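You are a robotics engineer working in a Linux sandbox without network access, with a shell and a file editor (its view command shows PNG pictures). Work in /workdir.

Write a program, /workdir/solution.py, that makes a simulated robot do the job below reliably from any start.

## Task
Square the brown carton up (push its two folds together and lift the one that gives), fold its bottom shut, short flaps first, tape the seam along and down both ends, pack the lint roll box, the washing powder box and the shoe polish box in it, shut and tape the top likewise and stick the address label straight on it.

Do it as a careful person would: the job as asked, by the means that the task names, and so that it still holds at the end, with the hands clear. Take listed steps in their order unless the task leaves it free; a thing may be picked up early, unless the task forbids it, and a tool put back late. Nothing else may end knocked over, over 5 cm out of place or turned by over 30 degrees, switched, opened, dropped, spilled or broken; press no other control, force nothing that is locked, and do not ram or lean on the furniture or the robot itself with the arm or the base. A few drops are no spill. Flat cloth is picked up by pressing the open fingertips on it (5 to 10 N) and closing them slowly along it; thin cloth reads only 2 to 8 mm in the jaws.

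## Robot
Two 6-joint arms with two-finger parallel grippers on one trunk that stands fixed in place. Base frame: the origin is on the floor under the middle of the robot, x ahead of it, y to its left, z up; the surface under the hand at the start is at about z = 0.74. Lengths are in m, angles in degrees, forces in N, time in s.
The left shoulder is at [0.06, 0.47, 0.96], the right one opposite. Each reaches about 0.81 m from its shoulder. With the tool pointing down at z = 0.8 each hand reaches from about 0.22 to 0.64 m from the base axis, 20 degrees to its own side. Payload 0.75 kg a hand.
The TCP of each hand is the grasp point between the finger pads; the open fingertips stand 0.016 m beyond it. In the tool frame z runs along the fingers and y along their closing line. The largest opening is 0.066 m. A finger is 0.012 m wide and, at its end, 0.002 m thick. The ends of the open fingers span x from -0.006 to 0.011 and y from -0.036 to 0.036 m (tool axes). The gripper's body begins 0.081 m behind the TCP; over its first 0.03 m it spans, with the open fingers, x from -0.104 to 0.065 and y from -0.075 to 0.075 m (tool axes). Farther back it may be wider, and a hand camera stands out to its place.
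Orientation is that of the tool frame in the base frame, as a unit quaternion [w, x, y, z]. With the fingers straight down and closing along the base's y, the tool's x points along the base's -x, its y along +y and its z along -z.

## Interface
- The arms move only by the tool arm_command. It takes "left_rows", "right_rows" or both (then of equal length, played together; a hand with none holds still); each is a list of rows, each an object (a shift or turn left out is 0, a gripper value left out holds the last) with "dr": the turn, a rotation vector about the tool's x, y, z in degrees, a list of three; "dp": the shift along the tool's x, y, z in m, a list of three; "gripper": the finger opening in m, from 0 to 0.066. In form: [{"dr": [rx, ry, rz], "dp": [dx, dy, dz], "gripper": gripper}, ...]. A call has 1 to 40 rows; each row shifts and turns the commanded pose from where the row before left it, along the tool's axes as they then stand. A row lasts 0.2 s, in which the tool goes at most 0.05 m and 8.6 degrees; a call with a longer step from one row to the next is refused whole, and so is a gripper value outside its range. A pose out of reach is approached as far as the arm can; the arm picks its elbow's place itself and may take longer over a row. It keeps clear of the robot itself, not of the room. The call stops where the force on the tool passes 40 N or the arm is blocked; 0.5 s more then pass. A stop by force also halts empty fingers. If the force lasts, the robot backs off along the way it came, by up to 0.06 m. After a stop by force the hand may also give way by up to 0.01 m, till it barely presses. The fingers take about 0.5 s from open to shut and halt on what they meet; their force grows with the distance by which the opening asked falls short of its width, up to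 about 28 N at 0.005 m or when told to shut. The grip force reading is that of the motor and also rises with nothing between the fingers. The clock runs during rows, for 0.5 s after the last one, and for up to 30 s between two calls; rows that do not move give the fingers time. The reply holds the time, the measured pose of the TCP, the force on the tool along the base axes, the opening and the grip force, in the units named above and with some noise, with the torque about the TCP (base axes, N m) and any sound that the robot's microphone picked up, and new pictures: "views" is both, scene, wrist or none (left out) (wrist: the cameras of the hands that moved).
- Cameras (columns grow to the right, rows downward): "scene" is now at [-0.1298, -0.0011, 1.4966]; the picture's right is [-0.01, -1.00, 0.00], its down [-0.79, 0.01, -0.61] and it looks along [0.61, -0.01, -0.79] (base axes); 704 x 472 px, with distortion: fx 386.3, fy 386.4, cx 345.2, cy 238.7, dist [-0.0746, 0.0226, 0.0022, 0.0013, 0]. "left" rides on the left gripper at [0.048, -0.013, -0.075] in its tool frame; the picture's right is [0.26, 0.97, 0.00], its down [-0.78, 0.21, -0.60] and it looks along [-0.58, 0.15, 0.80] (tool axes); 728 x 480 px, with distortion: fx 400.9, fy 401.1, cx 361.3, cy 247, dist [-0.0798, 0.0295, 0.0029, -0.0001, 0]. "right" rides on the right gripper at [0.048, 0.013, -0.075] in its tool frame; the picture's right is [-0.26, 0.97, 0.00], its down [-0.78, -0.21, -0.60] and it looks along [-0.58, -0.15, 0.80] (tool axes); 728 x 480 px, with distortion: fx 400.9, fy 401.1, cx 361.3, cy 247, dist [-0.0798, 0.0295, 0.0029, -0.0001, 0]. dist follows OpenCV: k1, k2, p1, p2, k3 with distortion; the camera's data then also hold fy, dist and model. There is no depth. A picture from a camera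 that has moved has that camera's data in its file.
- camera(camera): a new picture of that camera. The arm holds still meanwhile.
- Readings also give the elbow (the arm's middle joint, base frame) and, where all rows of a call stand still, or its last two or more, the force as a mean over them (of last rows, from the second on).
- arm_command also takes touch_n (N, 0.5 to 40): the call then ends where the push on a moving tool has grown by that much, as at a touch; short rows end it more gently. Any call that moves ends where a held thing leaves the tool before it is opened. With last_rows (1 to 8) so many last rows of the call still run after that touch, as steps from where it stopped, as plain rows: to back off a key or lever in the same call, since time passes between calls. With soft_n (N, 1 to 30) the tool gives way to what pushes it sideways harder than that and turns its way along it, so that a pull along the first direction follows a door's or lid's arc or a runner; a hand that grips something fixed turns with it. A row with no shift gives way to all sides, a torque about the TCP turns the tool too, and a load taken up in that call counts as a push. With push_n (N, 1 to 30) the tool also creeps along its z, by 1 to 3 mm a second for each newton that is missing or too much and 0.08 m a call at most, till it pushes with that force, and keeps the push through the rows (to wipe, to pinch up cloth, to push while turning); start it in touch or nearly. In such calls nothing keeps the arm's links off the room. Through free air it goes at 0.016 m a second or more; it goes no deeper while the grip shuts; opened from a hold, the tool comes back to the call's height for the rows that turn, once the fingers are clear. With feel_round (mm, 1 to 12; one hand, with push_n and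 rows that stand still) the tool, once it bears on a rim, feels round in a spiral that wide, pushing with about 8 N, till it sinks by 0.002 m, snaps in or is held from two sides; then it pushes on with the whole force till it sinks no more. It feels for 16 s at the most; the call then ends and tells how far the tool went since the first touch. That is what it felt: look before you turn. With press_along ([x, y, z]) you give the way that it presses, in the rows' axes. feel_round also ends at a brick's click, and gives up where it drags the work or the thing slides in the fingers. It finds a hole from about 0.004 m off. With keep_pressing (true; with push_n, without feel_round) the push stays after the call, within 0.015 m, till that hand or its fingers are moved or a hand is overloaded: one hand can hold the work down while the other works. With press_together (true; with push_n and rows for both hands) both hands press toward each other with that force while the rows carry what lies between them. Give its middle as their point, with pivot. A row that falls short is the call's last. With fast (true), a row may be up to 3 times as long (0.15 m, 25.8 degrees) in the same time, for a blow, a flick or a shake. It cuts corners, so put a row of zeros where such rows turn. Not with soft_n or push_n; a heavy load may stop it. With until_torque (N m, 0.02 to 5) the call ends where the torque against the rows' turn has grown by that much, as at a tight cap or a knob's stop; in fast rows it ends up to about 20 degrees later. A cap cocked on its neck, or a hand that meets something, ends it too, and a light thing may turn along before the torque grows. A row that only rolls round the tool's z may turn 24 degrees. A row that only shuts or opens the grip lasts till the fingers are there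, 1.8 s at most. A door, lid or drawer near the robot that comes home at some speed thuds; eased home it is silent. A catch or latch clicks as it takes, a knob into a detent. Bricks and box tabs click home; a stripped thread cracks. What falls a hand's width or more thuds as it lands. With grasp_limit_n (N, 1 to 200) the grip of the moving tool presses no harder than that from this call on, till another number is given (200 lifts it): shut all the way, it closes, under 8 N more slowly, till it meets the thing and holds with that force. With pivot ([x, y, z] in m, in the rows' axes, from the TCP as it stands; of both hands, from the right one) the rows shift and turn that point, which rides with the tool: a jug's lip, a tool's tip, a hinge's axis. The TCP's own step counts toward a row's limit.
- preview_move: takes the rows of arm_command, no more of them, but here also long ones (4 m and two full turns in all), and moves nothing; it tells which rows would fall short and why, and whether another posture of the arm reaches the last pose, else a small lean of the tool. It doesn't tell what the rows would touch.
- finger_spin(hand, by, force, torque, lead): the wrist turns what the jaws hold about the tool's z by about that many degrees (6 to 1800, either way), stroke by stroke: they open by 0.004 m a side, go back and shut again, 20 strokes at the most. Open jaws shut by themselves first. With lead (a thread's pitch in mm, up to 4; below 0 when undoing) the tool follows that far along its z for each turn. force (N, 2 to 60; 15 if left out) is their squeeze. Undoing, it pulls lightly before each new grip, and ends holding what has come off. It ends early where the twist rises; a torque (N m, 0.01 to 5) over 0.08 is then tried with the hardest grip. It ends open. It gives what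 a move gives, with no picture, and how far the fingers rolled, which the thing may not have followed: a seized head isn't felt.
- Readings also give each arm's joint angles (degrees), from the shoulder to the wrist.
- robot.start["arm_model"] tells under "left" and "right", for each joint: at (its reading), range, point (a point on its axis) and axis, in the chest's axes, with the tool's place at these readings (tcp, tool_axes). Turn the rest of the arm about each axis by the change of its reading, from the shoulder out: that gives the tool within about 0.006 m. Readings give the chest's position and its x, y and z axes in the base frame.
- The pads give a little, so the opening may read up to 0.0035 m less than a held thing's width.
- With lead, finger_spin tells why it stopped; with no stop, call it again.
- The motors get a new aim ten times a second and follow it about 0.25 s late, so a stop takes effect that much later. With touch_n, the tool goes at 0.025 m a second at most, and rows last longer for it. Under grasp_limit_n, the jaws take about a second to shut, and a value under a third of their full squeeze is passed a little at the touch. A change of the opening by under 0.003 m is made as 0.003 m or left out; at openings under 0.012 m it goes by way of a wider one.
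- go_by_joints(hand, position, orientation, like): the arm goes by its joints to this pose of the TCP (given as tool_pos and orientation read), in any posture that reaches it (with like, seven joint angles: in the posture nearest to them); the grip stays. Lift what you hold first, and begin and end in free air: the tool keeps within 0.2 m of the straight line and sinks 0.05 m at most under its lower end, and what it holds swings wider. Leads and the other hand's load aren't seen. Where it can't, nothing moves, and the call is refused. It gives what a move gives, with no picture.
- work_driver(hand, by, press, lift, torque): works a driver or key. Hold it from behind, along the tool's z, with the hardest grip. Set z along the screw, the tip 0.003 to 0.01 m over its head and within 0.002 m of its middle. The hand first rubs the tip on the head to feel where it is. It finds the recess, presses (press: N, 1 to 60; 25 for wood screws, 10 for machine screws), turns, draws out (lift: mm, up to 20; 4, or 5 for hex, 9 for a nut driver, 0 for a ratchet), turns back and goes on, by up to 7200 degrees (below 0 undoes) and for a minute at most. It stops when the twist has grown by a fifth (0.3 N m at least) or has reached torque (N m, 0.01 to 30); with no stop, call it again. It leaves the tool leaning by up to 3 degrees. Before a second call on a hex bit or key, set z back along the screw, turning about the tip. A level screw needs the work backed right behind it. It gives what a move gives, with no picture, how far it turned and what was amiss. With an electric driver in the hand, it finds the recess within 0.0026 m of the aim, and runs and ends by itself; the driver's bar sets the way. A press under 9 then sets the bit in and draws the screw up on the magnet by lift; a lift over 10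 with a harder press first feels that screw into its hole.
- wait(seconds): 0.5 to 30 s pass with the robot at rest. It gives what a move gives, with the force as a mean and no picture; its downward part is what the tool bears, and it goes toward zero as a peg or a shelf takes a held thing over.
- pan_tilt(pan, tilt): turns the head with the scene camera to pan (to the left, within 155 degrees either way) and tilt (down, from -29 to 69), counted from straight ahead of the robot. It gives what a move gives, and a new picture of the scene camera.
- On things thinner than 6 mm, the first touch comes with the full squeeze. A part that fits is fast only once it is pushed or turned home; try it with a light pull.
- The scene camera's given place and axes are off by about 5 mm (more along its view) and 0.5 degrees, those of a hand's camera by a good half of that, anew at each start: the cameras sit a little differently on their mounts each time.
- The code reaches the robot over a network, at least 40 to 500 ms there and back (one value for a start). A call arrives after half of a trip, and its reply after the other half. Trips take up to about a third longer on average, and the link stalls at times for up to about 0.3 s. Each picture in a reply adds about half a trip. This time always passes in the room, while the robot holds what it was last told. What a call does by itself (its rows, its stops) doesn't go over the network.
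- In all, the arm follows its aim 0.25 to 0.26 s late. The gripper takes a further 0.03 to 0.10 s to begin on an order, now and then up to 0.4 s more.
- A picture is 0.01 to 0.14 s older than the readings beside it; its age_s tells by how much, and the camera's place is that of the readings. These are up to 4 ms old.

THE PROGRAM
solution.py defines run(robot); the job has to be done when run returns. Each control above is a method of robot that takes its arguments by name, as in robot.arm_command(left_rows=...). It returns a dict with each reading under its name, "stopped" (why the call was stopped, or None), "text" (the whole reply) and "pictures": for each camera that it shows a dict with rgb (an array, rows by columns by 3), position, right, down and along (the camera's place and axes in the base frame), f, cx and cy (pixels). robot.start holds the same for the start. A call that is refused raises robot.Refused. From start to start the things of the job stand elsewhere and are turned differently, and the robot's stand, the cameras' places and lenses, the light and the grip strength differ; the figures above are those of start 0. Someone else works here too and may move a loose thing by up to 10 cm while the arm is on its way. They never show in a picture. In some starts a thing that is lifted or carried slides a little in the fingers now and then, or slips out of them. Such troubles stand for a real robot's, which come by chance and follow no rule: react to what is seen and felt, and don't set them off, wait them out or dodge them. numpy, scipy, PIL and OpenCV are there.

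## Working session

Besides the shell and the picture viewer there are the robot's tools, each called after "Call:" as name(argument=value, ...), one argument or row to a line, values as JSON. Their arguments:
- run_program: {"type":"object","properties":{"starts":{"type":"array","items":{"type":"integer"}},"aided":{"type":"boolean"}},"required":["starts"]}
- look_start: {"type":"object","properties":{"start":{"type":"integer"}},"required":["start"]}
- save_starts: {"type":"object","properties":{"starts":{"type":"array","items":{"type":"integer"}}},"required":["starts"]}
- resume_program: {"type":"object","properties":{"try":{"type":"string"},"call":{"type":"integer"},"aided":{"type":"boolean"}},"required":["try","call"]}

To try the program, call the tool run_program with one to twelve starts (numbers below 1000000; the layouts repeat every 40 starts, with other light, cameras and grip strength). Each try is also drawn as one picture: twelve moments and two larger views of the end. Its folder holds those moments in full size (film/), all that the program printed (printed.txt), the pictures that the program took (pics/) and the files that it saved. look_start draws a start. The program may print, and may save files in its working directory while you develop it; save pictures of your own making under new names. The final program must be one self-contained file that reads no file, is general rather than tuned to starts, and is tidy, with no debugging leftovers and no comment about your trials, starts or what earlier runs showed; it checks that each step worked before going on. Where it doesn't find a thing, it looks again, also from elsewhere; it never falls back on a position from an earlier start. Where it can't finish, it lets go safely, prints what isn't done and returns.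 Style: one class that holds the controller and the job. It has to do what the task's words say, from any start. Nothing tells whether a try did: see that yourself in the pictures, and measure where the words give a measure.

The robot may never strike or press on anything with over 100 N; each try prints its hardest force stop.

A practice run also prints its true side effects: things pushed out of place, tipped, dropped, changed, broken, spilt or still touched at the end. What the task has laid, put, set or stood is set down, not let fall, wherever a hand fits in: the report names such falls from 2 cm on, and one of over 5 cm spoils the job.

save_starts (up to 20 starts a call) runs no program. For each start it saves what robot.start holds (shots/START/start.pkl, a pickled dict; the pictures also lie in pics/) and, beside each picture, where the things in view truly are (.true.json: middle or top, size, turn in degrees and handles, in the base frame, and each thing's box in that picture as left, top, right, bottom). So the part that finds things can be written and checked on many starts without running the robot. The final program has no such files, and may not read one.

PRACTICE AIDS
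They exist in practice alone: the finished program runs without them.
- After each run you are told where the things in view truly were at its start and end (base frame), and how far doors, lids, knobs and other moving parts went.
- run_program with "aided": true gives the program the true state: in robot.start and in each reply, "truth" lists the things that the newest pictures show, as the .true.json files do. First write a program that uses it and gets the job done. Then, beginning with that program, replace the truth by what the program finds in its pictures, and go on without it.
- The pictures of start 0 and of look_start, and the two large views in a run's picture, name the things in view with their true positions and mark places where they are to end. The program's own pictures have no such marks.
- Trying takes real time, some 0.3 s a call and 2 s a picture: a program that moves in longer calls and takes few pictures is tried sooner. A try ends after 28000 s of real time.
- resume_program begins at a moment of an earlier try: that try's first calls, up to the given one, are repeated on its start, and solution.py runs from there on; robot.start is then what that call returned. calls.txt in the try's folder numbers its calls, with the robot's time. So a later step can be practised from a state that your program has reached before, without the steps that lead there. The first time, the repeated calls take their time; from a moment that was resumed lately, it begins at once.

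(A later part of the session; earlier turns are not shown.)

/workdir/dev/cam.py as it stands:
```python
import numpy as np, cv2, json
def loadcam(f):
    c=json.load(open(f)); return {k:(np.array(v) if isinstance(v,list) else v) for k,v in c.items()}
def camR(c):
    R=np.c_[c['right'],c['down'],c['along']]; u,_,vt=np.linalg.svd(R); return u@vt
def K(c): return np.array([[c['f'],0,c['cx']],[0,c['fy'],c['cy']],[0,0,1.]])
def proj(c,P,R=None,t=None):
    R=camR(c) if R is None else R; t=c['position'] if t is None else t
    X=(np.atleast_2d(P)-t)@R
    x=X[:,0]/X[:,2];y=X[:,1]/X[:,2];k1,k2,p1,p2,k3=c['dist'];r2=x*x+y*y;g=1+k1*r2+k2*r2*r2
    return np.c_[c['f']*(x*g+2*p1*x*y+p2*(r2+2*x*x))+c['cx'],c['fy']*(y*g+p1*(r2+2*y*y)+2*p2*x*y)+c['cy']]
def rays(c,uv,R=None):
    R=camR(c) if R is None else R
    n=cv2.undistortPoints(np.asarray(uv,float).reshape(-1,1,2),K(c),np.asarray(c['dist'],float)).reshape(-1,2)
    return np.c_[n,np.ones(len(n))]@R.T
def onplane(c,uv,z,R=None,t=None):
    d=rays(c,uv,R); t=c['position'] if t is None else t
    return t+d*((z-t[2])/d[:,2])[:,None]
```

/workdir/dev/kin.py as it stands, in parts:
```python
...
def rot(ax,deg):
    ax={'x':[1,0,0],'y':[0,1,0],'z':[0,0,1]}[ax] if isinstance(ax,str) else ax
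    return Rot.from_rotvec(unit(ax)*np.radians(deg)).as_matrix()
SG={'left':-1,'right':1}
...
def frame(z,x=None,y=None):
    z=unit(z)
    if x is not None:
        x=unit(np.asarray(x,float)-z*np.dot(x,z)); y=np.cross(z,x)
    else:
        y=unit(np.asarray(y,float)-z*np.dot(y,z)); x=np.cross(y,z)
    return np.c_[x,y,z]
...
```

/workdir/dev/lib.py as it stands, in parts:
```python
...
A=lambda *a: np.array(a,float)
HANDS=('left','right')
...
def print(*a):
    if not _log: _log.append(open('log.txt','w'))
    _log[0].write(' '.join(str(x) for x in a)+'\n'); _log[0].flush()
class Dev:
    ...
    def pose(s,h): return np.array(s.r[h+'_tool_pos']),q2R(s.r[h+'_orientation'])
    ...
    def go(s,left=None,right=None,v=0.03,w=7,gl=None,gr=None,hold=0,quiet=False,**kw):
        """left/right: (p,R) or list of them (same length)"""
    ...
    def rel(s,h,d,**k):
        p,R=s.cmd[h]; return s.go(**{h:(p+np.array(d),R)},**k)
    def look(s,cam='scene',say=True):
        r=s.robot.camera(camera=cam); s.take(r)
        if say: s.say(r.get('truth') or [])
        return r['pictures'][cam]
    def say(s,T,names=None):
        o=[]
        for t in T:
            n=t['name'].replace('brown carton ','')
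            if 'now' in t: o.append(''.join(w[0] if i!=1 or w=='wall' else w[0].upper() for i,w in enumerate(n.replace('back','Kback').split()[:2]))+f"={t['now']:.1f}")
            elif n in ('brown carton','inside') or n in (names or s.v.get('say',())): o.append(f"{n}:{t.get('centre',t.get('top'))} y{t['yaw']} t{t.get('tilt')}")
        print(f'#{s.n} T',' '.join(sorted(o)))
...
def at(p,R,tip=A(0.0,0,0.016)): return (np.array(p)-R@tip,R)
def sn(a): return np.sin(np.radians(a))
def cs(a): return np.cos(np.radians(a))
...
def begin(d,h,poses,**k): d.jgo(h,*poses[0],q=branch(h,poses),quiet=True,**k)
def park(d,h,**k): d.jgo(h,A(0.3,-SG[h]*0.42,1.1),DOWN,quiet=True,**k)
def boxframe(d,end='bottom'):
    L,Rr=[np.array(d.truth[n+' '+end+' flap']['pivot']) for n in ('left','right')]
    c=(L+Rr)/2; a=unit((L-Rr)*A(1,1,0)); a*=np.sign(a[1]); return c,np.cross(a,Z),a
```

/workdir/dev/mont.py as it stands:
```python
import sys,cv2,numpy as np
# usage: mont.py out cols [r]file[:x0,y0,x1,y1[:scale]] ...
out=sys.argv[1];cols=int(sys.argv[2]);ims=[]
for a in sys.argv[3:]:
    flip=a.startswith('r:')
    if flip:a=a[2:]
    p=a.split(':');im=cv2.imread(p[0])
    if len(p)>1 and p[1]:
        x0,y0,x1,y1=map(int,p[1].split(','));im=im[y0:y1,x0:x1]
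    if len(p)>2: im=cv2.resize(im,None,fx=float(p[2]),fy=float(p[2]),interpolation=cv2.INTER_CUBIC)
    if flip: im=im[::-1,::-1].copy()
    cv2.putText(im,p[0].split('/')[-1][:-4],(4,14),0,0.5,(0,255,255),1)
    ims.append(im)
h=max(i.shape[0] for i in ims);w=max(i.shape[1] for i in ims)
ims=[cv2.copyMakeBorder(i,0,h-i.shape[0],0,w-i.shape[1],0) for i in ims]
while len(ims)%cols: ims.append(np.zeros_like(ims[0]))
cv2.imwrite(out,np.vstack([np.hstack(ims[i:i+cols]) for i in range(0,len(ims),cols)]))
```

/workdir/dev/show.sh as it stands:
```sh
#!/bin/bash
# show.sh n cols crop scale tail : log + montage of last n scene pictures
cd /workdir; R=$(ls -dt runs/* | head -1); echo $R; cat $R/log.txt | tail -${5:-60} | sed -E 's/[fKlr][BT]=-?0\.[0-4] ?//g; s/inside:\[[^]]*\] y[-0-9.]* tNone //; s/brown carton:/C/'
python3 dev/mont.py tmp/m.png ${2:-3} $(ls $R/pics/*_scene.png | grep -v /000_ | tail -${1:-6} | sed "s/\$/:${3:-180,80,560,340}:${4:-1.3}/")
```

```bash
cd /workdir; dev/show.sh 18 6 220,110,540,340 0.8 90
```

```text
runs/048_start0
branch left [  37.   -0.  137.  118.   66. -143.] [ 40.  12. 119.  57.  37.  -5.] margin 22 minq4 37.0
jgo left [  4. -13. 106.   0.  87.   4.] [  37.   -0.  137.  118.   66. -143.]
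branch right [ 29.  12. 119. -69. -68.  44.] [ 37.  21. 112. -92. -42.  58.] margin 34 minq4 42.0
jgo right [ 12. -21. 104.  -0.  97.  12.] [ 29.  12. 119. -69. -68.  44.]
#104 T KB=-15.7 Kw=97.1 C[0.261, 0.014, 0.866] y-91.0 t90 fT=0.9 lB=1.0 lT=0.5 lw=82.9 rw=82.9
     ([-0.8, 0.9, 8.9], array([ 2.,  2., -6.])) ([0.1, -0.9, 4.2], array([-0., -0., -6.]))
#105 T KB=-15.7 Kw=97.1 C[0.261, 0.014, 0.866] y-91.0 t90 fT=0.9 lB=9.5 lT=0.5 lw=82.9 rB=6.9 rw=82.9
     ([-1.9, 2.7, 7.6], array([ 3., -0., -4.])) ([-3.1, -3.8, 5.0], array([-2.,  4., -5.]))
#106 T KB=-15.7 Kw=97.1 C[0.261, 0.014, 0.866] y-91.0 t90 lB=19.0 lT=0.5 lw=82.9 rB=14.6 rw=82.9
     ([-3.4, 4.4, 6.3], array([ 3., -1., -2.])) ([-4.0, -5.0, 4.3], array([-4.,  7., -4.]))
#107 T KB=-15.7 Kw=96.4 C[0.262, 0.013, 0.866] y-91.0 t90 fB=-0.5 lB=27.5 lT=0.5 lw=83.6 rB=22.5 rw=83.6
     ([-2.7, 3.9, 5.9], array([ 4., -2., -2.])) ([-2.1, -5.1, 5.2], array([-6.,  6., -4.]))
#108 T KB=-15.7 KT=1.6 Kw=95.9 C[0.261, 0.012, 0.866] y-91.0 t90 fB=-1.5 fT=0.5 lB=38.5 lT=0.5 rB=31.6 rw=84.1
     ([-1.4, 2.3, 5.7], array([ 5., -0., -1.])) ([-1.8, -4.1, 5.6], array([-6.,  5., -6.]))
#109 T KB=-15.7 KT=0.5 Kw=95.3 C[0.26, 0.012, 0.866] y-92.0 t90 fB=-2.2 fT=1.2 lB=48.0 lT=0.5 rB=41.2 rw=84.7
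     ([-3.9, 3.9, 6.3], array([ 6., -0., -2.])) ([-0.7, -3.0, 6.4], array([-4.,  4., -8.]))
#110 T KB=-15.7 Kw=92.7 C[0.259, 0.007, 0.866] y-92.0 t90 fB=-1.2 fT=1.4 lB=53.4 lT=0.5 rB=52.7 rw=87.3
     ([-2.0, 5.4, 9.9], array([ 4.,  0., -7.])) ([-0.7, -0.4, 5.8], array([-2.,  2., -8.]))
#111 T KB=-15.7 Kw=90.4 C[0.259, 0.001, 0.866] y-92.0 t90 fB=-0.8 fT=1.0 lB=65.1 lT=0.5 rB=63.3 rw=89.5
     ([-1.9, 5.5, 6.1], array([ 2., -1., -5.])) ([-3.3, -4.6, 6.6], array([-1.,  2., -8.]))
#112 T KB=-15.9 KT=0.5 Kw=92.9 C[0.258, 0.01, 0.866] y-94.0 t90 fB=-1.6 fT=1.0 lB=77.1 lT=0.5 rB=82.1 rw=87.1
     ([3.2, -10.0, 4.6], array([ 8., 11., -7.])) ([1.1, 7.4, 2.8], array([ 10., -11.,  -2.]))
#113 T KB=-15.9 KT=2.1 Kw=92.6 C[0.266, 0.018, 0.866] y-96.0 t90 fB=-1.4 lB=94.9 rB=93.5 rw=87.4
     ([2.3, -4.8, 2.3], array([5., 5., 0.])) ([2.3, 3.9, 2.4], array([ 6., -9., -3.]))
#114 T KB=-15.9 KT=1.9 Kw=92.6 C[0.266, 0.019, 0.866] y-96.0 t90 fB=-1.5 lB=104.4 rB=106.1 rw=87.4
     ([0.0, 0.3, 8.1], array([ 6.,  7., -6.])) ([-2.4, 0.9, 8.9], array([ 6., -8., -7.]))
#115 T KB=-15.9 Kw=92.6 C[0.264, 0.019, 0.866] y-96.0 t90 fT=1.3 lB=101.2 lT=0.5 rB=106.4 rw=87.4
     ([1.4, -4.8, 9.5], array([ 3.,  6., -7.])) ([-2.2, 1.4, 9.4], array([ 7., -9., -7.]))
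#116 T KB=-15.9 Kw=92.6 C[0.264, 0.019, 0.866] y-96.0 t90 fB=3.3 fT=1.3 lB=100.5 lT=0.5 rB=106.4 rw=87.4
     ([2.1, -0.6, 9.0], array([-1.,  3., -8.])) ([-3.5, 0.4, 8.6], array([ 7., -8., -7.]))
#117 T KB=-15.9 Kw=92.6 C[0.264, 0.019, 0.866] y-96.0 t90 fB=8.1 fT=1.4 lB=100.4 lT=0.5 lw=87.4 rB=106.4 rw=87.4
     ([2.9, -1.0, 13.8], array([ -5.,   2., -13.])) ([-4.4, -0.8, 9.2], array([ 8., -9., -7.]))
#118 T KB=-15.9 KT=-0.6 Kw=92.6 C[0.263, 0.018, 0.866] y-95.0 t90 fB=27.0 fT=1.8 lB=100.3 lT=0.5 rB=106.4 rw=87.4
     ([-0.1, 4.4, 17.6], array([ -1.,   3., -16.])) ([-2.5, 1.6, 8.0], array([ 7., -9., -7.]))
#119 T KB=-15.9 KT=-1.5 Kw=92.4 C[0.263, 0.008, 0.866] y-90.0 t90 fB=37.3 fT=1.8 lB=101.9 lT=0.5 lw=87.6 rB=109.0 rw=87.6
     ([-3.5, 0.1, 13.6], array([ 13.,  11., -15.])) ([-0.2, 3.3, 7.3], array([ 4., -6., -6.]))
#120 l [0.3012 0.0539 0.9469] lag [0. 0. 0.] [0. 0. 0.] F [2.0, -1.6, 2.8] w 0.0659 q [ 44  12 118  90  41 -29]
     ['stopped in row 2 (left hand): the arm was blocked (hand on something outside)']
#120 T KB=-15.9 KT=0.9 Kw=92.5 C[0.269, 0.004, 0.866] y-88.0 t90 fB=32.8 lB=95.8 lT=0.5 lw=87.5 rB=108.1 rw=87.5
     ([2.0, -1.6, 2.8], array([0., 0., 0.])) ([-1.4, 1.1, 1.6], array([ 3., -6., -7.]))
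```

View /workdir/tmp/m.png

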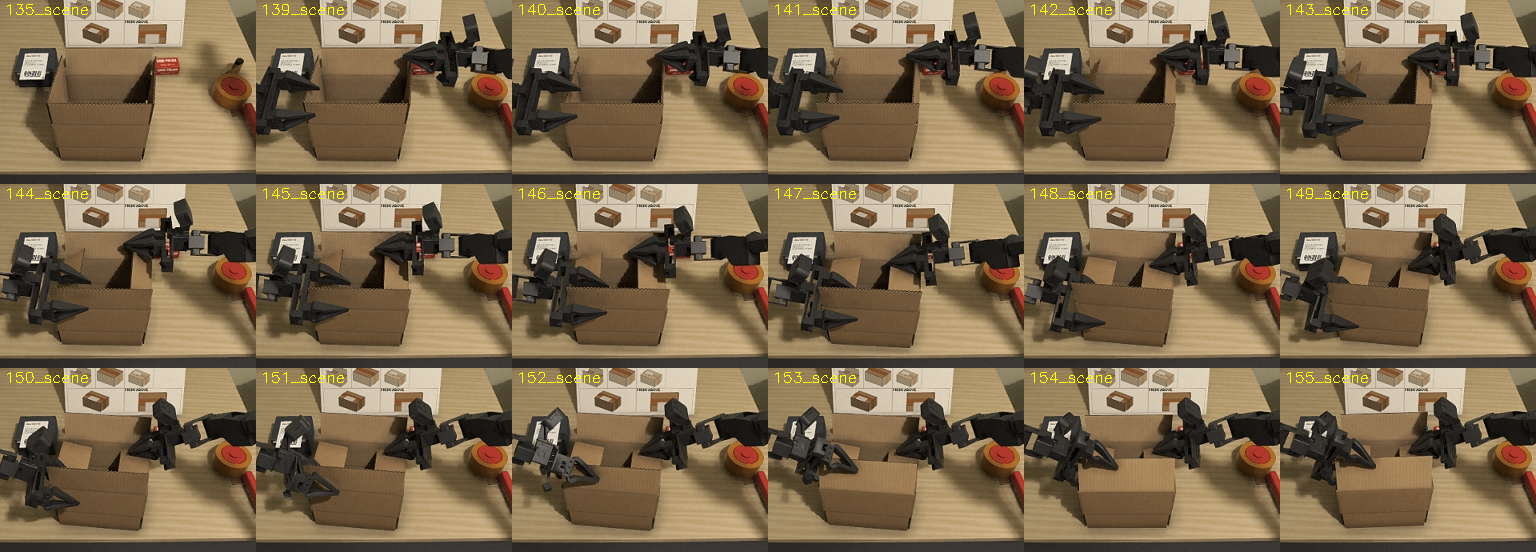

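```bash
cd /workdir; cat > solution.py <<'E'
import sys; sys.path.insert(0,'/workdir/dev')
from lib import *
def run(robot):
    d=Dev(robot,('048_start0',114))
    def step(**k):
        ok=d.go(v=0.006,w=5,quiet=True,views='scene',**k); d.say(d.r['truth']); print('    ',*[(d.r[h+'_force'],((d.cmd[h][0]-d.pose(h)[0])*1000).round()) for h in HANDS])
        if not ok: raise SystemExit
    c,f,a=boxframe(d)
    def RR(h,e,roll=0):
        u=a*SG[h]; return frame(u*cs(e)-Z*sn(e),x=-u*sn(e)-Z*cs(e))@rot('z',roll)
    yi=np.sign(RR('left',0)[:,1]@f)
    u=-a; H=c-u*0.11-f*0.035
    sw=[at(H+(Z*cs(e)+u*sn(e))*np.interp(r,(0,45,90,110),(0.019,0.018,0.007,0.01))-Z*0.009,RR('left',e,-yi*r),A(0.0025,yi*0.042,-0.028)) for r,e in ((15,38),(30,45),(45,45),(55,45),(65,45),(75,45),(85,45))]
    F=c-u*0.11-f*0.076+Z*0.004
    dn=[at(F+u*s+(f*sn(t)+Z*cs(t))*r+(Z*sn(t)-f*cs(t))*0.004+Z*z,RR('left',45,-yi*88),A(0.0025,-yi*0.033,0.014)) for t,r,s,z in ((50,0.056,0.055,0),(48,0.06,0.03,0),(65,0.058,0.03,0),(80,0.058,0.03,0),(90,0.058,0.03,-0.012))]
    for l in sw+dn: step(left=l)
    p,R=d.cmd['right']; step(right=(p+Z*0.03-a*0.03,R)); step(right=(p+Z*0.03-a*0.09,R))
    u=a; K=c-u*0.11+f*0.076+Z*0.004
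    P=[at(K+u*0.045+(-f*sn(t)+Z*cs(t))*0.055+(Z*sn(t)+f*cs(t))*0.004+Z*z,frame(u*cs(e)*cs(y)-f*cs(e)*sn(y)-Z*sn(e),x=-Z),A(0.0025,0,0.014)) for t,e,y,z in ((-45,20,35,0.05),(-45,20,35,0),(-10,20,35,0),(10,25,35,0),(30,30,30,0),(50,40,20,0),(70,45,10,0),(90,50,0,-0.012))]
    begin(d,'right',P)
    for r in P[1:]: step(right=r)
E
```

```text
(no output)
```

Call:
resume_program(
  try="048_start0",
  call=114,
  aided=true,
)

```text
start 0: the program ran to its end; ended at 182 s after 12 calls; force stops 1, the hardest at 40 N; side effects: post carton left bottom is still touched; post carton right bottom is still touched; post carton front bottom is still touched; picture: runs/049_start0/film.png
truly, at the start (base frame, m): brown carton middle [0.405, 0.005, 0.742], turned -90.0 degrees; lint roll box middle [0.595, 0.079, 0.763], turned 138.0 degrees; brown carton inside top [0.36, 0.005, 0.818], turned -90.0 degrees; washing powder box middle [0.629, -0.098, 0.76], turned 10.0 degrees; shoe polish box middle [0.6, -0.205, 0.758], turned -177.0 degrees; address label middle [0.55, 0.22, 0.815], turned -90.0 degrees; brown carton back bottom flap middle [0.316, -0.145, 0.751], turned to 0.0 degrees (shut 90.0, open 0.0); brown carton back wall middle [0.405, -0.145, 0.751], turned to 178.0 degrees (shut 90.0, open 0.0); brown carton left bottom flap middle [0.32, 0.04, 0.748], turned to 0.0 degrees (shut 90.0, open 0.0); brown carton front bottom flap middle [0.316, 0.005, 0.742], turned to 0.0 degrees (shut 90.0, open 0.0); brown carton back top flap middle [0.494, -0.145, 0.751], turned to 0.0 degrees (shut 90.0, open 0.0); brown carton left wall middle [0.405, 0.04, 0.748], turned to 2.0 degrees (shut 90.0, open 0.0); brown carton left top flap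 middle [0.49, 0.04, 0.748], turned to 0.0 degrees (shut 90.0, open 0.0); brown carton front top flap middle [0.494, 0.005, 0.742], turned to 0.0 degrees (shut 90.0, open 0.0); label feeder middle [0.576, 0.22, 0.777], turned -90.0 degrees; red tape gun middle [0.444, -0.403, 0.769], turned 5.0 degrees
truly, at the end (base frame, m): brown carton middle [0.299, 0.039, 0.865], turned -99.0 degrees; lint roll box middle [0.595, 0.079, 0.763], turned 138.0 degrees; washing powder box middle [0.629, -0.098, 0.76], turned 10.0 degrees; shoe polish box middle [0.6, -0.205, 0.758], turned -177.0 degrees; address label middle [0.55, 0.22, 0.815], turned -90.0 degrees; brown carton right bottom flap middle [0.365, -0.051, 0.898], turned to 108.6 degrees (shut 90.0, open 0.0); brown carton right wall middle [0.358, -0.086, 0.864], turned to 87.9 degrees (shut 90.0, open 0.0); brown carton front bottom flap middle [0.315, 0.036, 0.95], turned to 23.5 degrees (shut 90.0, open 0.0); brown carton left bottom flap middle [0.385, 0.099, 0.9], turned to 106.5 degrees (shut 90.0, open 0.0); brown carton back bottom flap middle [0.462, 0.008, 0.95], turned to -15.8 degrees (shut 90.0, open 0.0); brown carton back wall middle [0.45, 0.01, 0.863], turned to 92.1 degrees (shut 90.0, open 0.0); brown carton right top flap middle [0.357, -0.086, 0.779], turned to 0.0 degrees (shut 90.0, open 0.0); brown carton front top flap middle [0.29, 0.04, 0.777], turned to -12.8 degrees (shut 90.0, open 0.0); label feeder middle [0.576, 0.22, 0.777], turned -90.0 degrees; red tape gun middle [0.444, -0.403, 0.769], turned 5.0 degrees; leaflet middle [0.809, -0.07, 0.873], turned -90.0 degrees
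truly, parts that move: brown carton back bottom flap turns from 90 (shut) to 0 (open) degrees: 0 at the start, -15.9 to 0 on the way, -15.8 at the end; brown carton back wall turns from 90 (shut) to 0 (open) degrees: 178 at the start, 87.4 to 178 on the way, 92.1 at the end; brown carton left bottom flap turns from 90 (shut) to 0 (open) degrees: 0 at the start, 0 to 116.2 on the way, 106.5 at the end; brown carton front bottom flap turns from 90 (shut) to 0 (open) degrees: 0 at the start, -2.2 to 30.2 on the way, 23.5 at the end; brown carton back top flap turns from 90 (shut) to 0 (open) degrees: 0 at the start, -0.6 to 18.3 on the way, 18.3 at the end; brown carton left wall turns from 90 (shut) to 0 (open) degrees: 2 at the start, 2 to 92.5 on the way, 89.7 at the end; brown carton left top flap turns from 90 (shut) to 0 (open) degrees: 0 at the start, 0 to 0.5 on the way, 0.5 at the end; brown carton front top flap turns from 90 (shut) to 0 (open) degrees: 0 at the start, -12.8 to 3.5 on the way, -12.8 at the end
```

```bash
cd /workdir; dev/show.sh 21 7 220,110,540,340 0.68 90
```

```text
runs/049_start0
#115 T KB=-15.9 KT=2.4 Kw=91.5 C[0.266, 0.016, 0.866] y-96.0 t90 fB=5.9 lB=108.7 rB=106.5 rw=88.5
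     ([-3.8, -1.1, 7.9], array([13.,  8., -4.])) ([-0.1, 1.5, 7.1], array([ 6., -7., -7.]))
#116 T KB=-15.9 KT=4.1 Kw=87.4 C[0.267, 0.004, 0.867] y-96.0 t90 fB=8.5 fT=-0.8 lB=116.2 lT=0.5 rB=108.2 rw=92.6
     ([-3.8, 0.6, 5.2], array([10.,  7., -6.])) ([-1.6, 1.0, 3.7], array([ 3., -5., -6.]))
#117 T KB=-15.9 KT=7.8 Kw=87.4 C[0.269, -0.004, 0.87] y-92.0 t92 fB=16.2 fT=-0.8 lB=113.8 lT=0.5 rB=108.2 rw=92.6
     ([-4.8, 0.1, 7.6], array([ 11.,  11., -11.])) ([-1.0, 1.2, 4.2], array([ 2., -5., -6.]))
#118 T KB=-15.9 KT=7.8 Kw=87.5 C[0.266, -0.003, 0.866] y-92.0 t90 fB=21.9 fT=1.0 lB=110.1 lT=0.5 lw=92.5 rB=108.6 rw=92.5
     ([-2.7, -3.3, 13.0], array([ 11.,  12., -14.])) ([-0.1, 0.5, 4.3], array([ 3., -4., -5.]))
#119 T KB=-15.9 KT=6.6 Kw=88.1 C[0.265, -0.003, 0.866] y-92.0 t90 fB=13.2 fT=2.0 lB=109.2 lT=0.5 lw=91.9 rB=108.8 rw=91.9
     ([-2.6, -3.9, 12.7], array([ 11.,  13., -15.])) ([-0.4, 0.6, 6.6], array([ 3., -4., -5.]))
#120 T KB=-15.9 KT=5.9 Kw=88.6 C[0.265, -0.002, 0.866] y-92.0 t90 fB=22.4 fT=2.5 lB=108.9 lT=0.5 lw=91.4 rB=108.8 rw=91.4
     ([-3.8, -2.8, 17.2], array([ 12.,  14., -16.])) ([-0.4, 1.0, 6.4], array([ 3., -5., -5.]))
#121 T KB=-15.8 KT=4.5 Kw=90.3 C[0.266, -0.002, 0.866] y-90.0 t90 fB=30.2 fT=3.5 lB=108.9 lT=0.5 lw=89.7 rB=108.8 rw=89.7
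     ([-4.6, 0.3, 18.4], array([ 16.,  15., -17.])) ([1.0, 2.4, 6.6], array([ 2., -4., -5.]))
#122 T KB=-15.8 KT=3.9 Kw=92.8 C[0.273, 0.026, 0.866] y-96.0 t90 fB=27.3 lB=110.1 rB=109.2 rw=87.2
     ([2.9, -15.7, -1.7], array([21., 18.,  4.])) ([-1.2, 6.8, 6.9], array([ 10., -11.,  -6.]))
#123 T KB=-15.8 KT=-0.6 Kw=92.8 C[0.272, 0.043, 0.867] y-98.0 t90 fB=26.4 lB=110.1 rB=109.2 rw=87.2
     ([4.8, -19.1, -4.6], array([24., 22.,  7.])) ([-0.6, 10.2, 9.7], array([ 15., -17.,  -9.]))
#124 T KB=-15.8 KT=2.8 Kw=92.8 C[0.278, 0.045, 0.866] y-99.0 t90 fB=28.0 fT=-3.0 lB=110.2 rB=109.2 rw=87.2
     ([-8.4, -3.6, 12.7], array([25., 18., -8.])) ([3.2, 9.6, 8.5], array([ 11., -15.,  -9.]))
#125 T KB=-15.8 KT=9.6 Kw=92.7 C[0.286, 0.043, 0.866] y-99.0 t90 fB=28.4 fT=-9.8 lB=110.0 rB=109.1 rw=87.2
     ([-8.4, 2.6, 26.3], array([ 21.,  18., -21.])) ([3.4, 8.3, 7.5], array([  4., -11., -10.]))
#126 l [0.3295 0.1005 0.9406] lag [0. 0. 0.] [0. 0. 0.] F [-2.0, 0.9, 6.7] w 0.0645 q [ 37  11 115  66  45 -23]
     ['stopped in row 4 (left hand): the force on the tool passed its limit at 40 N (the readings are from after the stop)']
#126 T KB=-15.8 KT=18.3 Kw=92.1 C[0.299, 0.039, 0.865] y-99.0 t91 fB=23.5 fT=-12.8 lB=106.5 rB=108.6 rw=87.9
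     ([-2.0, 0.9, 6.7], array([0., 0., 0.])) ([-1.4, 1.3, 2.7], array([ 1., -7., -9.]))
```

View /workdir/tmp/m.png

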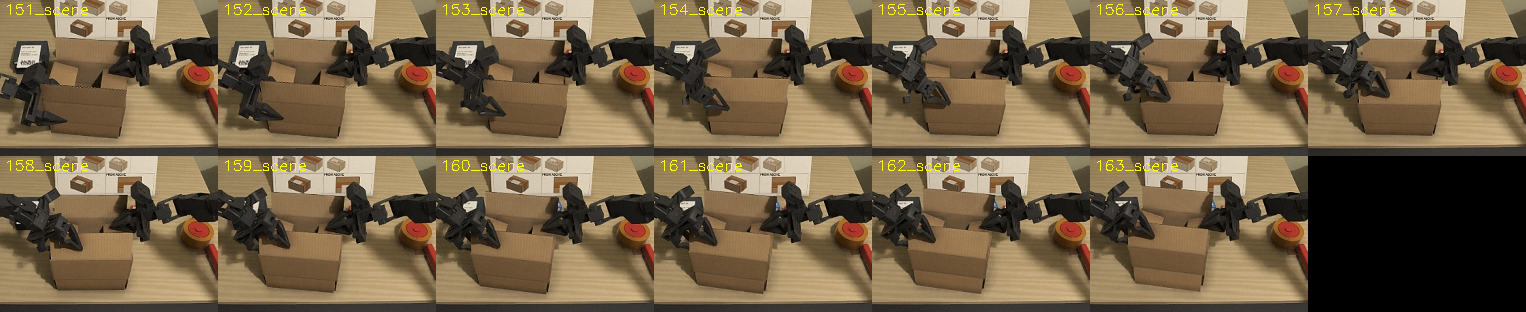

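```bash
cd /workdir; cat >> dev/lib.py <<'E'
def step(d,**k):
    k={'v':0.006,'w':5,**k}
    ok=d.go(quiet=True,views='scene',**k); d.say(d.r['truth']); print('    ',*[(d.r[h+'_force'],((d.cmd[h][0]-d.pose(h)[0])*1000).round().astype(int).tolist(),d.r[h+'_width']) for h in HANDS])
    if not ok: raise SystemExit
E
cat > solution.py <<'E'
import sys; sys.path.insert(0,'/workdir/dev')
from lib import *
def run(robot):
    d=Dev(robot,('048_start0',114))
    c,f,a=boxframe(d)
    p,R=d.cmd['left']; step(d,left=(p+Z*0.03+a*0.02,R)); step(d,left=(p+Z*0.05+a*0.09,R),v=0.02)
    c,f,a=boxframe(d); u=-a; H=c-u*0.11+f*0.02
    R=frame(f*sn(12)-Z*cs(12),x=-f); yi=np.sign(R[:,1]@u)
    P=[at(H+u*0.042+Z*0.12,R,A(0.0025,yi*0.033,0.014))]+[at(H+(u*sn(t)+Z*cs(t))*0.05+Z*0.003,R,A(0.0025,yi*0.033,0.014)) for t in (50,75,95,115,135)]
    begin(d,'left',P)
    for l in P[1:]: step(d,left=l)
    step(d,left=at(H+u*0.001-Z*0.04,R,A(0.0025,0,0.014)))
    step(d,gl=0,hold=6,grasp_limit_n=10)
    step(d,gl=0.066,hold=3)
    step(d,left=P[3]); step(d,left=P[0],v=0.015)
E
```

```text
(no output)
```

Call:
resume_program(
  try="048_start0",
  call=114,
  aided=true,
)

```text
start 0: the program ran to its end; ended at 186 s after 9 calls; force stops 1, the hardest at 42 N; side effects: post carton left is still touched; post carton left bottom is still touched; post carton right bottom is still touched; post carton back is still touched; post carton front bottom is still touched; picture: runs/050_start0/film.png
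truly, at the start (base frame, m): brown carton middle [0.405, 0.005, 0.742], turned -90.0 degrees; lint roll box middle [0.595, 0.079, 0.763], turned 138.0 degrees; brown carton inside top [0.36, 0.005, 0.818], turned -90.0 degrees; washing powder box middle [0.629, -0.098, 0.76], turned 10.0 degrees; shoe polish box middle [0.6, -0.205, 0.758], turned -177.0 degrees; address label middle [0.55, 0.22, 0.815], turned -90.0 degrees; brown carton back bottom flap middle [0.316, -0.145, 0.751], turned to 0.0 degrees (shut 90.0, open 0.0); brown carton back wall middle [0.405, -0.145, 0.751], turned to 178.0 degrees (shut 90.0, open 0.0); brown carton left bottom flap middle [0.32, 0.04, 0.748], turned to 0.0 degrees (shut 90.0, open 0.0); brown carton front bottom flap middle [0.316, 0.005, 0.742], turned to 0.0 degrees (shut 90.0, open 0.0); brown carton back top flap middle [0.494, -0.145, 0.751], turned to 0.0 degrees (shut 90.0, open 0.0); brown carton left wall middle [0.405, 0.04, 0.748], turned to 2.0 degrees (shut 90.0, open 0.0); brown carton left top flap middle [0.49, 0.04, 0.748], turned to 0.0 degrees (shut 90.0, open 0.0); brown carton front top flap middle [0.494, 0.005, 0.742], turned to 0.0 degrees (shut 90.0, open 0.0); label feeder middle [0.576, 0.22, 0.777], turned -90.0 degrees; red tape gun middle [0.444, -0.403, 0.769], turned 5.0 degrees
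truly, at the end (base frame, m): brown carton middle [0.314, 0.034, 0.866], turned -114.0 degrees; brown carton inside top [0.384, 0.004, 0.911], turned -114.0 degrees; address label middle [0.55, 0.22, 0.815], turned -90.0 degrees; brown carton right bottom flap middle [0.354, -0.063, 0.902], turned to 106.6 degrees (shut 90.0, open 0.0); brown carton left bottom flap middle [0.416, 0.072, 0.91], turned to 95.4 degrees (shut 90.0, open 0.0); brown carton right wall middle [0.34, -0.097, 0.866], turned to 91.3 degrees (shut 90.0, open 0.0); brown carton left wall middle [0.43, 0.107, 0.866], turned to 91.3 degrees (shut 90.0, open 0.0); brown carton front bottom flap middle [0.312, 0.035, 0.955], turned to -2.6 degrees (shut 90.0, open 0.0); brown carton back bottom flap middle [0.466, -0.028, 0.954], turned to -15.9 degrees (shut 90.0, open 0.0); brown carton back wall middle [0.456, -0.024, 0.866], turned to 88.7 degrees (shut 90.0, open 0.0); brown carton right top flap middle [0.34, -0.097, 0.781], turned to -0.0 degrees (shut 90.0, open 0.0); brown carton back top flap middle [0.453, -0.023, 0.778], turned to 4.6 degrees (shut 90.0, open 0.0); brown carton front top flap middle [0.312, 0.035, 0.778], turned to -3.5 degrees (shut 90.0, open 0.0); label feeder middle [0.576, 0.22, 0.777], turned -90.0 degrees; red tape gun middle [0.444, -0.403, 0.769], turned 5.0 degrees; leaflet middle [0.809, -0.07, 0.873], turned -90.0 degrees
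truly, parts that move: brown carton back bottom flap turns from 90 (shut) to 0 (open) degrees: 0 at the start, -15.9 to 0 on the way, -15.9 at the end; brown carton back wall turns from 90 (shut) to 0 (open) degrees: 178 at the start, 87.5 to 178 on the way, 88.7 at the end; brown carton left bottom flap turns from 90 (shut) to 0 (open) degrees: 0 at the start, 0 to 104.4 on the way, 95.4 at the end; brown carton front bottom flap turns from 90 (shut) to 0 (open) degrees: 0 at the start, -2.6 to 1 on the way, -2.6 at the end; brown carton back top flap turns from 90 (shut) to 0 (open) degrees: 0 at the start, 0 to 6.9 on the way, 4.6 at the end; brown carton left wall turns from 90 (shut) to 0 (open) degrees: 2 at the start, 2 to 92.5 on the way, 91.3 at the end; brown carton left top flap turns from 90 (shut) to 0 (open) degrees: 0 at the start, 0 to 0.5 on the way, 0.5 at the end; brown carton front top flap turns from 90 (shut) to 0 (open) degrees: 0 at the start, -3.5 to 0 on the way, -3.5 at the end
```

```bash
cd /workdir; dev/show.sh 12 6 220,90,540,340 0.8 90
```

```text
runs/050_start0
#115 T KB=-15.9 KT=2.0 Kw=92.6 C[0.266, 0.019, 0.866] y-96.0 t90 fB=-1.5 lB=91.2 lw=87.4 rB=106.4 rw=87.4
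     ([2.9, -3.3, -1.0], [3, 4, 4], 0.0659) ([-1.4, 0.5, 8.0], [6, -8, -7], 0.0)
#116 T KB=-15.9 KT=2.1 Kw=92.7 C[0.264, 0.016, 0.867] y-95.0 t90 fB=-1.5 lB=55.9 lT=0.5 lw=87.3 rB=106.5 rw=87.3
     ([3.9, -2.9, -2.3], [3, 3, 6], 0.0659) ([-2.1, -0.4, 9.1], [6, -7, -7], 0.0)
branch left [53. 18. 69. -9. 85. 49.] [ 53.  23.  92. -10.  58.  53.] margin 41 minq4 58.0
jgo left [  31.   -5.  138.   82.   48. -121.] [53. 18. 69. -9. 85. 49.]
#118 T KB=-15.9 KT=5.9 Kw=87.5 C[0.308, 0.035, 0.87] y-113.0 t90 fB=1.0 lB=65.7 lw=92.5 rB=108.1 rw=92.5
     ([1.0, -1.5, 3.1], [4, 3, -1], 0.0659) ([-0.9, 1.1, 10.2], [2, -5, -7], 0.0)
#119 T KB=-15.9 KT=6.1 Kw=87.5 C[0.309, 0.036, 0.87] y-113.0 t90 fB=0.7 lB=84.6 lw=92.5 rB=108.1 rw=92.5
     ([0.4, 0.1, 2.9], [2, 0, -1], 0.0658) ([-0.6, 0.3, 8.9], [2, -5, -7], 0.0)
#120 T KB=-15.9 KT=6.1 Kw=87.6 C[0.311, 0.036, 0.867] y-114.0 t90 fB=0.7 fT=-0.5 lB=94.6 lw=92.4 rB=107.1 rw=92.4
     ([0.7, 0.4, 7.5], [-1, -1, -4], 0.0656) ([-0.1, 1.7, 7.6], [2, -5, -8], 0.0)
#121 T KB=-15.9 KT=6.8 Kw=87.6 C[0.312, 0.035, 0.866] y-114.0 t90 fT=-1.4 lB=97.2 lw=92.4 rB=107.1 rw=92.4
     ([-0.2, -0.1, 23.6], [-2, 5, -16], 0.0659) ([-0.3, 0.5, 5.8], [1, -4, -7], 0.0)
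#122 T KB=-15.9 KT=6.9 Kw=87.6 C[0.312, 0.035, 0.866] y-114.0 t90 fB=-2.1 fT=-1.7 lB=95.7 lw=92.4 rB=107.2 rw=92.4
     ([-0.1, -4.7, 38.7], [0, 15, -31], 0.0661) ([0.7, 1.0, 5.2], [0, -4, -7], 0.0)
#123 l [0.3711 0.0964 0.9265] lag [0. 0. 0.] [0. 0. 0.] F [0.7, -0.6, 5.1] w 0.0659 q [ 54  20  90 -11  58  53]
     ['stopped in row 2 (left hand): the force on the tool passed its limit at 42 N (the readings are from after the stop)']
#123 T KB=-15.9 KT=4.6 Kw=88.7 C[0.314, 0.034, 0.866] y-114.0 t90 fB=-2.6 fT=-3.5 lB=95.5 lw=91.3 rB=106.7 rw=91.3
     ([0.7, -0.6, 5.1], [0, 0, 0], 0.0659) ([-0.4, 0.7, 1.9], [0, -4, -7], 0.0)
```

View /workdir/tmp/m.png

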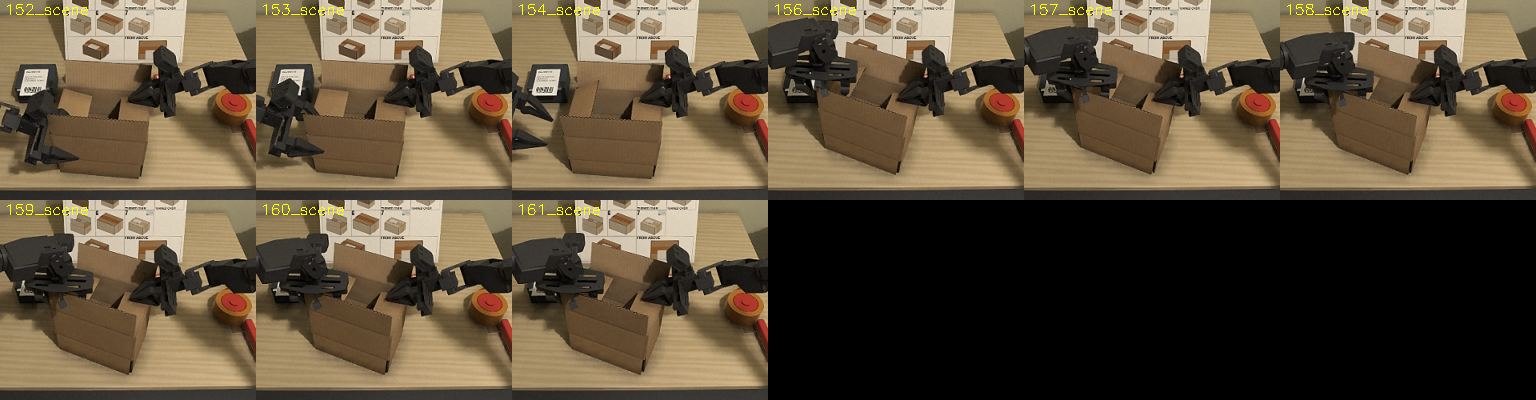

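```bash
cd /workdir; python3 - <<'E'
s=open('solution.py').read()
s=s.replace("step(d,left=(p+Z*0.05+a*0.09,R),v=0.02)","step(d,left=[(p+Z*0.05+a*0.09,R),(p+Z*0.17+a*0.09+f*0.08,R)],v=0.02)")
s=s.replace("    begin(d,'left',P)","    begin(d,'left',[(P[0][0]+Z*0.04+a*0.06,R)]+P); step(d,left=P[0],v=0.02)")
open('solution.py','w').write(s)
E
```

```text
(no output)
```

Call:
resume_program(
  try="048_start0",
  call=114,
  aided=true,
)

```text
start 0: the program ran to its end; ended at 201 s after 14 calls; force stops 0; side effects: post carton right bottom is still touched; post carton back is still touched; picture: runs/051_start0/film.png
truly, at the start (base frame, m): brown carton middle [0.405, 0.005, 0.742], turned -90.0 degrees; lint roll box middle [0.595, 0.079, 0.763], turned 138.0 degrees; brown carton inside top [0.36, 0.005, 0.818], turned -90.0 degrees; washing powder box middle [0.629, -0.098, 0.76], turned 10.0 degrees; shoe polish box middle [0.6, -0.205, 0.758], turned -177.0 degrees; address label middle [0.55, 0.22, 0.815], turned -90.0 degrees; brown carton back bottom flap middle [0.316, -0.145, 0.751], turned to 0.0 degrees (shut 90.0, open 0.0); brown carton back wall middle [0.405, -0.145, 0.751], turned to 178.0 degrees (shut 90.0, open 0.0); brown carton left bottom flap middle [0.32, 0.04, 0.748], turned to 0.0 degrees (shut 90.0, open 0.0); brown carton front bottom flap middle [0.316, 0.005, 0.742], turned to 0.0 degrees (shut 90.0, open 0.0); brown carton back top flap middle [0.494, -0.145, 0.751], turned to 0.0 degrees (shut 90.0, open 0.0); brown carton left wall middle [0.405, 0.04, 0.748], turned to 2.0 degrees (shut 90.0, open 0.0); brown carton left top flap middle [0.49, 0.04, 0.748], turned to 0.0 degrees (shut 90.0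, open 0.0); brown carton front top flap middle [0.494, 0.005, 0.742], turned to 0.0 degrees (shut 90.0, open 0.0); label feeder middle [0.576, 0.22, 0.777], turned -90.0 degrees; red tape gun middle [0.444, -0.403, 0.769], turned 5.0 degrees
truly, at the end (base frame, m): brown carton middle [0.266, 0.018, 0.867], turned -96.0 degrees; lint roll box middle [0.595, 0.079, 0.763], turned 138.0 degrees; brown carton inside top [0.342, 0.01, 0.911], turned -96.0 degrees; shoe polish box middle [0.6, -0.205, 0.758], turned -177.0 degrees; address label middle [0.55, 0.22, 0.815], turned -90.0 degrees; brown carton right bottom flap middle [0.336, -0.068, 0.902], turned to 106.7 degrees (shut 90.0, open 0.0); brown carton right wall middle [0.331, -0.104, 0.866], turned to 87.3 degrees (shut 90.0, open 0.0); brown carton back bottom flap middle [0.429, -0.005, 0.954], turned to -15.9 degrees (shut 90.0, open 0.0); brown carton back wall middle [0.418, -0.004, 0.866], turned to 92.7 degrees (shut 90.0, open 0.0); brown carton left bottom flap middle [0.348, 0.082, 0.903], turned to 104.8 degrees (shut 90.0, open 0.0); brown carton right top flap middle [0.331, -0.104, 0.782], turned to 0.0 degrees (shut 90.0, open 0.0); brown carton front bottom flap middle [0.265, 0.018, 0.955], turned to -1.5 degrees (shut 90.0, open 0.0); brown carton back top flap middle [0.417, -0.004, 0.778], turned to 2.5 degrees (shut 90.0, open 0.0); brown carton left wall middle [0.354, 0.118, 0.867], turned to 87.3 degrees (shut 90.0, open 0.0); brown carton front top flap middle [0.266, 0.018, 0.778], turned to -0.1 degrees (shut 90.0, open 0.0); label feeder middle [0.576, 0.22, 0.777], turned -90.0 degrees
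truly, parts that move: brown carton back bottom flap turns from 90 (shut) to 0 (open) degrees: 0 at the start, -15.9 to 0 on the way, -15.9 at the end; brown carton back wall turns from 90 (shut) to 0 (open) degrees: 178 at the start, 91.2 to 178 on the way, 92.7 at the end; brown carton left bottom flap turns from 90 (shut) to 0 (open) degrees: 0 at the start, 0 to 172 on the way, 104.8 at the end; brown carton front bottom flap turns from 90 (shut) to 0 (open) degrees: 0 at the start, -1.5 to 0 on the way, -1.5 at the end; brown carton back top flap turns from 90 (shut) to 0 (open) degrees: 0 at the start, 0 to 2.5 on the way, 2.5 at the end; brown carton left wall turns from 90 (shut) to 0 (open) degrees: 2 at the start, 2 to 88.8 on the way, 87.3 at the end; brown carton left top flap turns from 90 (shut) to 0 (open) degrees: 0 at the start, 0 to 0.5 on the way, 0.5 at the end; brown carton front top flap turns from 90 (shut) to 0 (open) degrees: 0 at the start, -0.1 to 0 on the way, -0.1 at the end
```

```bash
cd /workdir; dev/show.sh 12 6 220,90,540,340 0.8 90
```

```text
runs/051_start0
#115 T KB=-15.9 KT=2.0 Kw=92.6 C[0.266, 0.019, 0.866] y-96.0 t90 fB=-1.5 lB=91.3 lw=87.4 rB=106.4 rw=87.4
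     ([3.0, -3.3, -1.0], [3, 3, 5], 0.0659) ([-1.4, 0.6, 7.9], [6, -8, -7], 0.0)
#116 T KB=-15.9 KT=2.1 Kw=92.7 C[0.264, 0.017, 0.867] y-95.0 t90 fB=-1.5 lB=55.9 lT=0.5 lw=87.3 rB=106.5 rw=87.3
     ([-4.4, 1.6, -1.7], [5, -1, 7], 0.0659) ([-2.0, -0.1, 9.2], [6, -7, -7], 0.0)
branch left [48. 10. 73. -8. 88. 42.] [ 53.  23.  92. -10.  58.  52.] margin 38 minq4 58.0
jgo left [ 25.  -4. 110.  62.  62. -92.] [48. 10. 73. -8. 88. 42.]
#118 T KB=-15.9 KT=2.1 Kw=92.7 C[0.264, 0.017, 0.867] y-95.0 t90 fB=-1.5 lB=55.9 lT=0.5 lw=87.3 rB=106.5 rw=87.3
     ([-3.9, 5.2, -2.2], [4, -3, 7], 0.0659) ([-2.2, 0.2, 8.7], [6, -7, -7], 0.0)
#119 T KB=-15.9 KT=2.1 Kw=92.7 C[0.264, 0.016, 0.867] y-95.0 t90 fB=-1.5 lB=55.9 lw=87.3 rB=106.5 rw=87.3
     ([0.2, -0.5, 2.4], [3, 2, 0], 0.0659) ([-2.0, -0.7, 8.5], [6, -7, -7], 0.0)
#120 T KB=-15.9 KT=2.3 Kw=92.2 C[0.264, 0.016, 0.867] y-95.0 t90 fB=-1.5 lB=79.3 lT=0.5 lw=87.8 rB=106.5 rw=87.8
     ([-0.8, 1.7, 2.7], [2, 1, 1], 0.0658) ([-0.9, 0.1, 8.0], [6, -7, -7], 0.0)
#121 T KB=-15.9 KT=2.4 Kw=91.2 C[0.265, 0.013, 0.866] y-95.0 t90 fB=-1.5 lB=96.9 lT=0.5 lw=88.8 rB=106.4 rw=88.8
     ([2.3, -0.4, 5.4], [1, 1, -2], 0.0656) ([-0.9, 1.5, 7.8], [6, -7, -7], 0.0)
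#122 T KB=-15.9 KT=2.4 Kw=91.3 C[0.265, 0.013, 0.866] y-95.0 t90 fB=-1.5 lB=115.5 lT=0.5 lw=88.7 rB=106.4 rw=88.7
     ([1.0, -1.1, 6.7], [2, 3, -4], 0.0658) ([-1.1, 1.4, 8.1], [6, -7, -7], 0.0)
#123 T KB=-15.9 KT=2.4 Kw=91.3 C[0.264, 0.013, 0.866] y-95.0 t90 fB=-1.5 lB=136.7 lT=0.5 lw=88.7 rB=106.4 rw=88.7
     ([2.4, -2.3, 4.5], [4, 5, -1], 0.0659) ([-2.2, 2.4, 8.6], [6, -7, -7], 0.0)
#124 T KB=-15.9 KT=2.4 Kw=91.3 C[0.264, 0.013, 0.866] y-95.0 t90 fB=-1.5 lB=141.3 lT=0.5 lw=88.7 rB=106.4 rw=88.7
     ([1.5, -2.0, 4.7], [4, 6, -2], 0.0659) ([-1.4, 1.0, 8.6], [6, -7, -7], 0.0)
#125 T KB=-15.9 KT=2.5 Kw=92.0 C[0.266, 0.016, 0.866] y-96.0 t90 fB=-1.5 lB=172.0 lT=0.5 lw=88.0 rB=106.6 rw=88.0
     ([0.1, -2.1, 3.1], [6, 5, 3], 0.0091) ([-1.4, 1.3, 6.8], [5, -7, -7], 0.0)
#126 T KB=-15.9 KT=2.5 Kw=92.0 C[0.266, 0.016, 0.866] y-96.0 t90 fB=-1.5 lB=144.0 lT=0.5 lw=88.0 rB=106.6 rw=88.0
     ([1.1, -2.9, 3.7], [6, 5, 3], 0.0659) ([-1.9, 0.9, 7.8], [5, -7, -7], 0.0)
#127 T KB=-15.9 KT=2.5 Kw=92.7 C[0.266, 0.018, 0.866] y-96.0 t90 fB=-1.5 lB=112.3 lw=87.3 rB=106.7 rw=87.3
     ([-2.6, 2.7, -2.1], [5, 0, 11], 0.0659) ([-0.7, -0.3, 7.1], [5, -7, -7], 0.0)
#128 T KB=-15.9 KT=2.5 Kw=92.7 C[0.266, 0.018, 0.867] y-96.0 t90 fB=-1.5 lB=104.8 lw=87.3 rB=106.7 rw=87.3
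     ([0.1, -1.9, -3.1], [4, 2, 19], 0.0659) ([-2.0, 1.1, 7.6], [5, -7, -7], 0.0)
```

View /workdir/tmp/m.png

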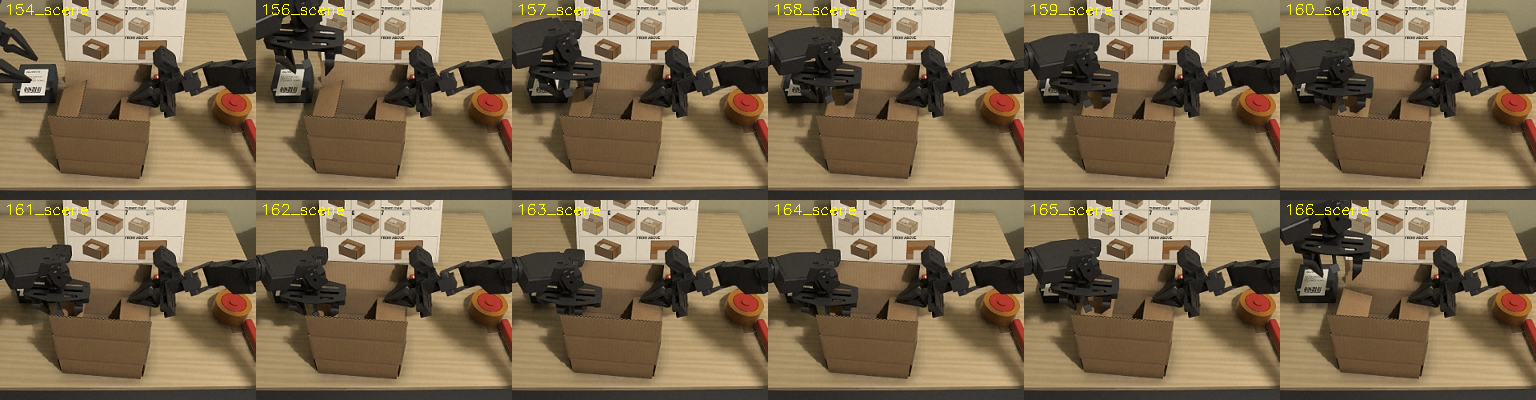

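```bash
cd /workdir; cat > solution.py <<'E'
import sys; sys.path.insert(0,'/workdir/dev')
from lib import *
def run(robot):
    d=Dev(robot,('051_start0',128))
    def longflap(h,side,s,t0):
        c,f,a=boxframe(d); u=a*SG[h]; n=-f*side; K=c-u*0.11-n*0.076+Z*0.004
        return [at(K+u*s+(n*sn(t)+Z*cs(t))*0.056+(Z*sn(t)-n*cs(t))*0.005+Z*z,frame(u*cs(e)*cs(y)+n*cs(e)*sn(y)-Z*sn(e),x=-Z),A(0.0025,0,0.014)) for t,e,y,z in ((t0-25,30,40,0.09),(t0-25,30,40,0),(t0,30,40,0),(15,30,40,0),(30,35,40,0),(50,40,35,0),(70,45,30,0),(90,50,25,0),(90,50,25,-0.01))]
    P=longflap('left',-1,0.08,0)
    d.rel('left',(0,0.1,0.04),gl=0,quiet=True)
    begin(d,'left',P)
    for l in P[1:]: step(d,left=l)
    c,f,a=boxframe(d)
    p,R=d.cmd['right']; step(d,right=(p+Z*0.025-a*0.01,R)); step(d,right=(p+Z*0.09-a*0.09,R),v=0.02)
    P=longflap('right',1,0.06,-16)
    begin(d,'right',P)
    for r in P[1:]: step(d,right=r)
    d.go(left=(d.cmd['left'][0]+A(0,0.02,0.1),d.cmd['left'][1]),right=(d.cmd['right'][0]+A(0,-0.02,0.1),d.cmd['right'][1]),v=0.01,quiet=True)
    park(d,'left'); park(d,'right'); d.look()
E
```

```text
(no output)
```

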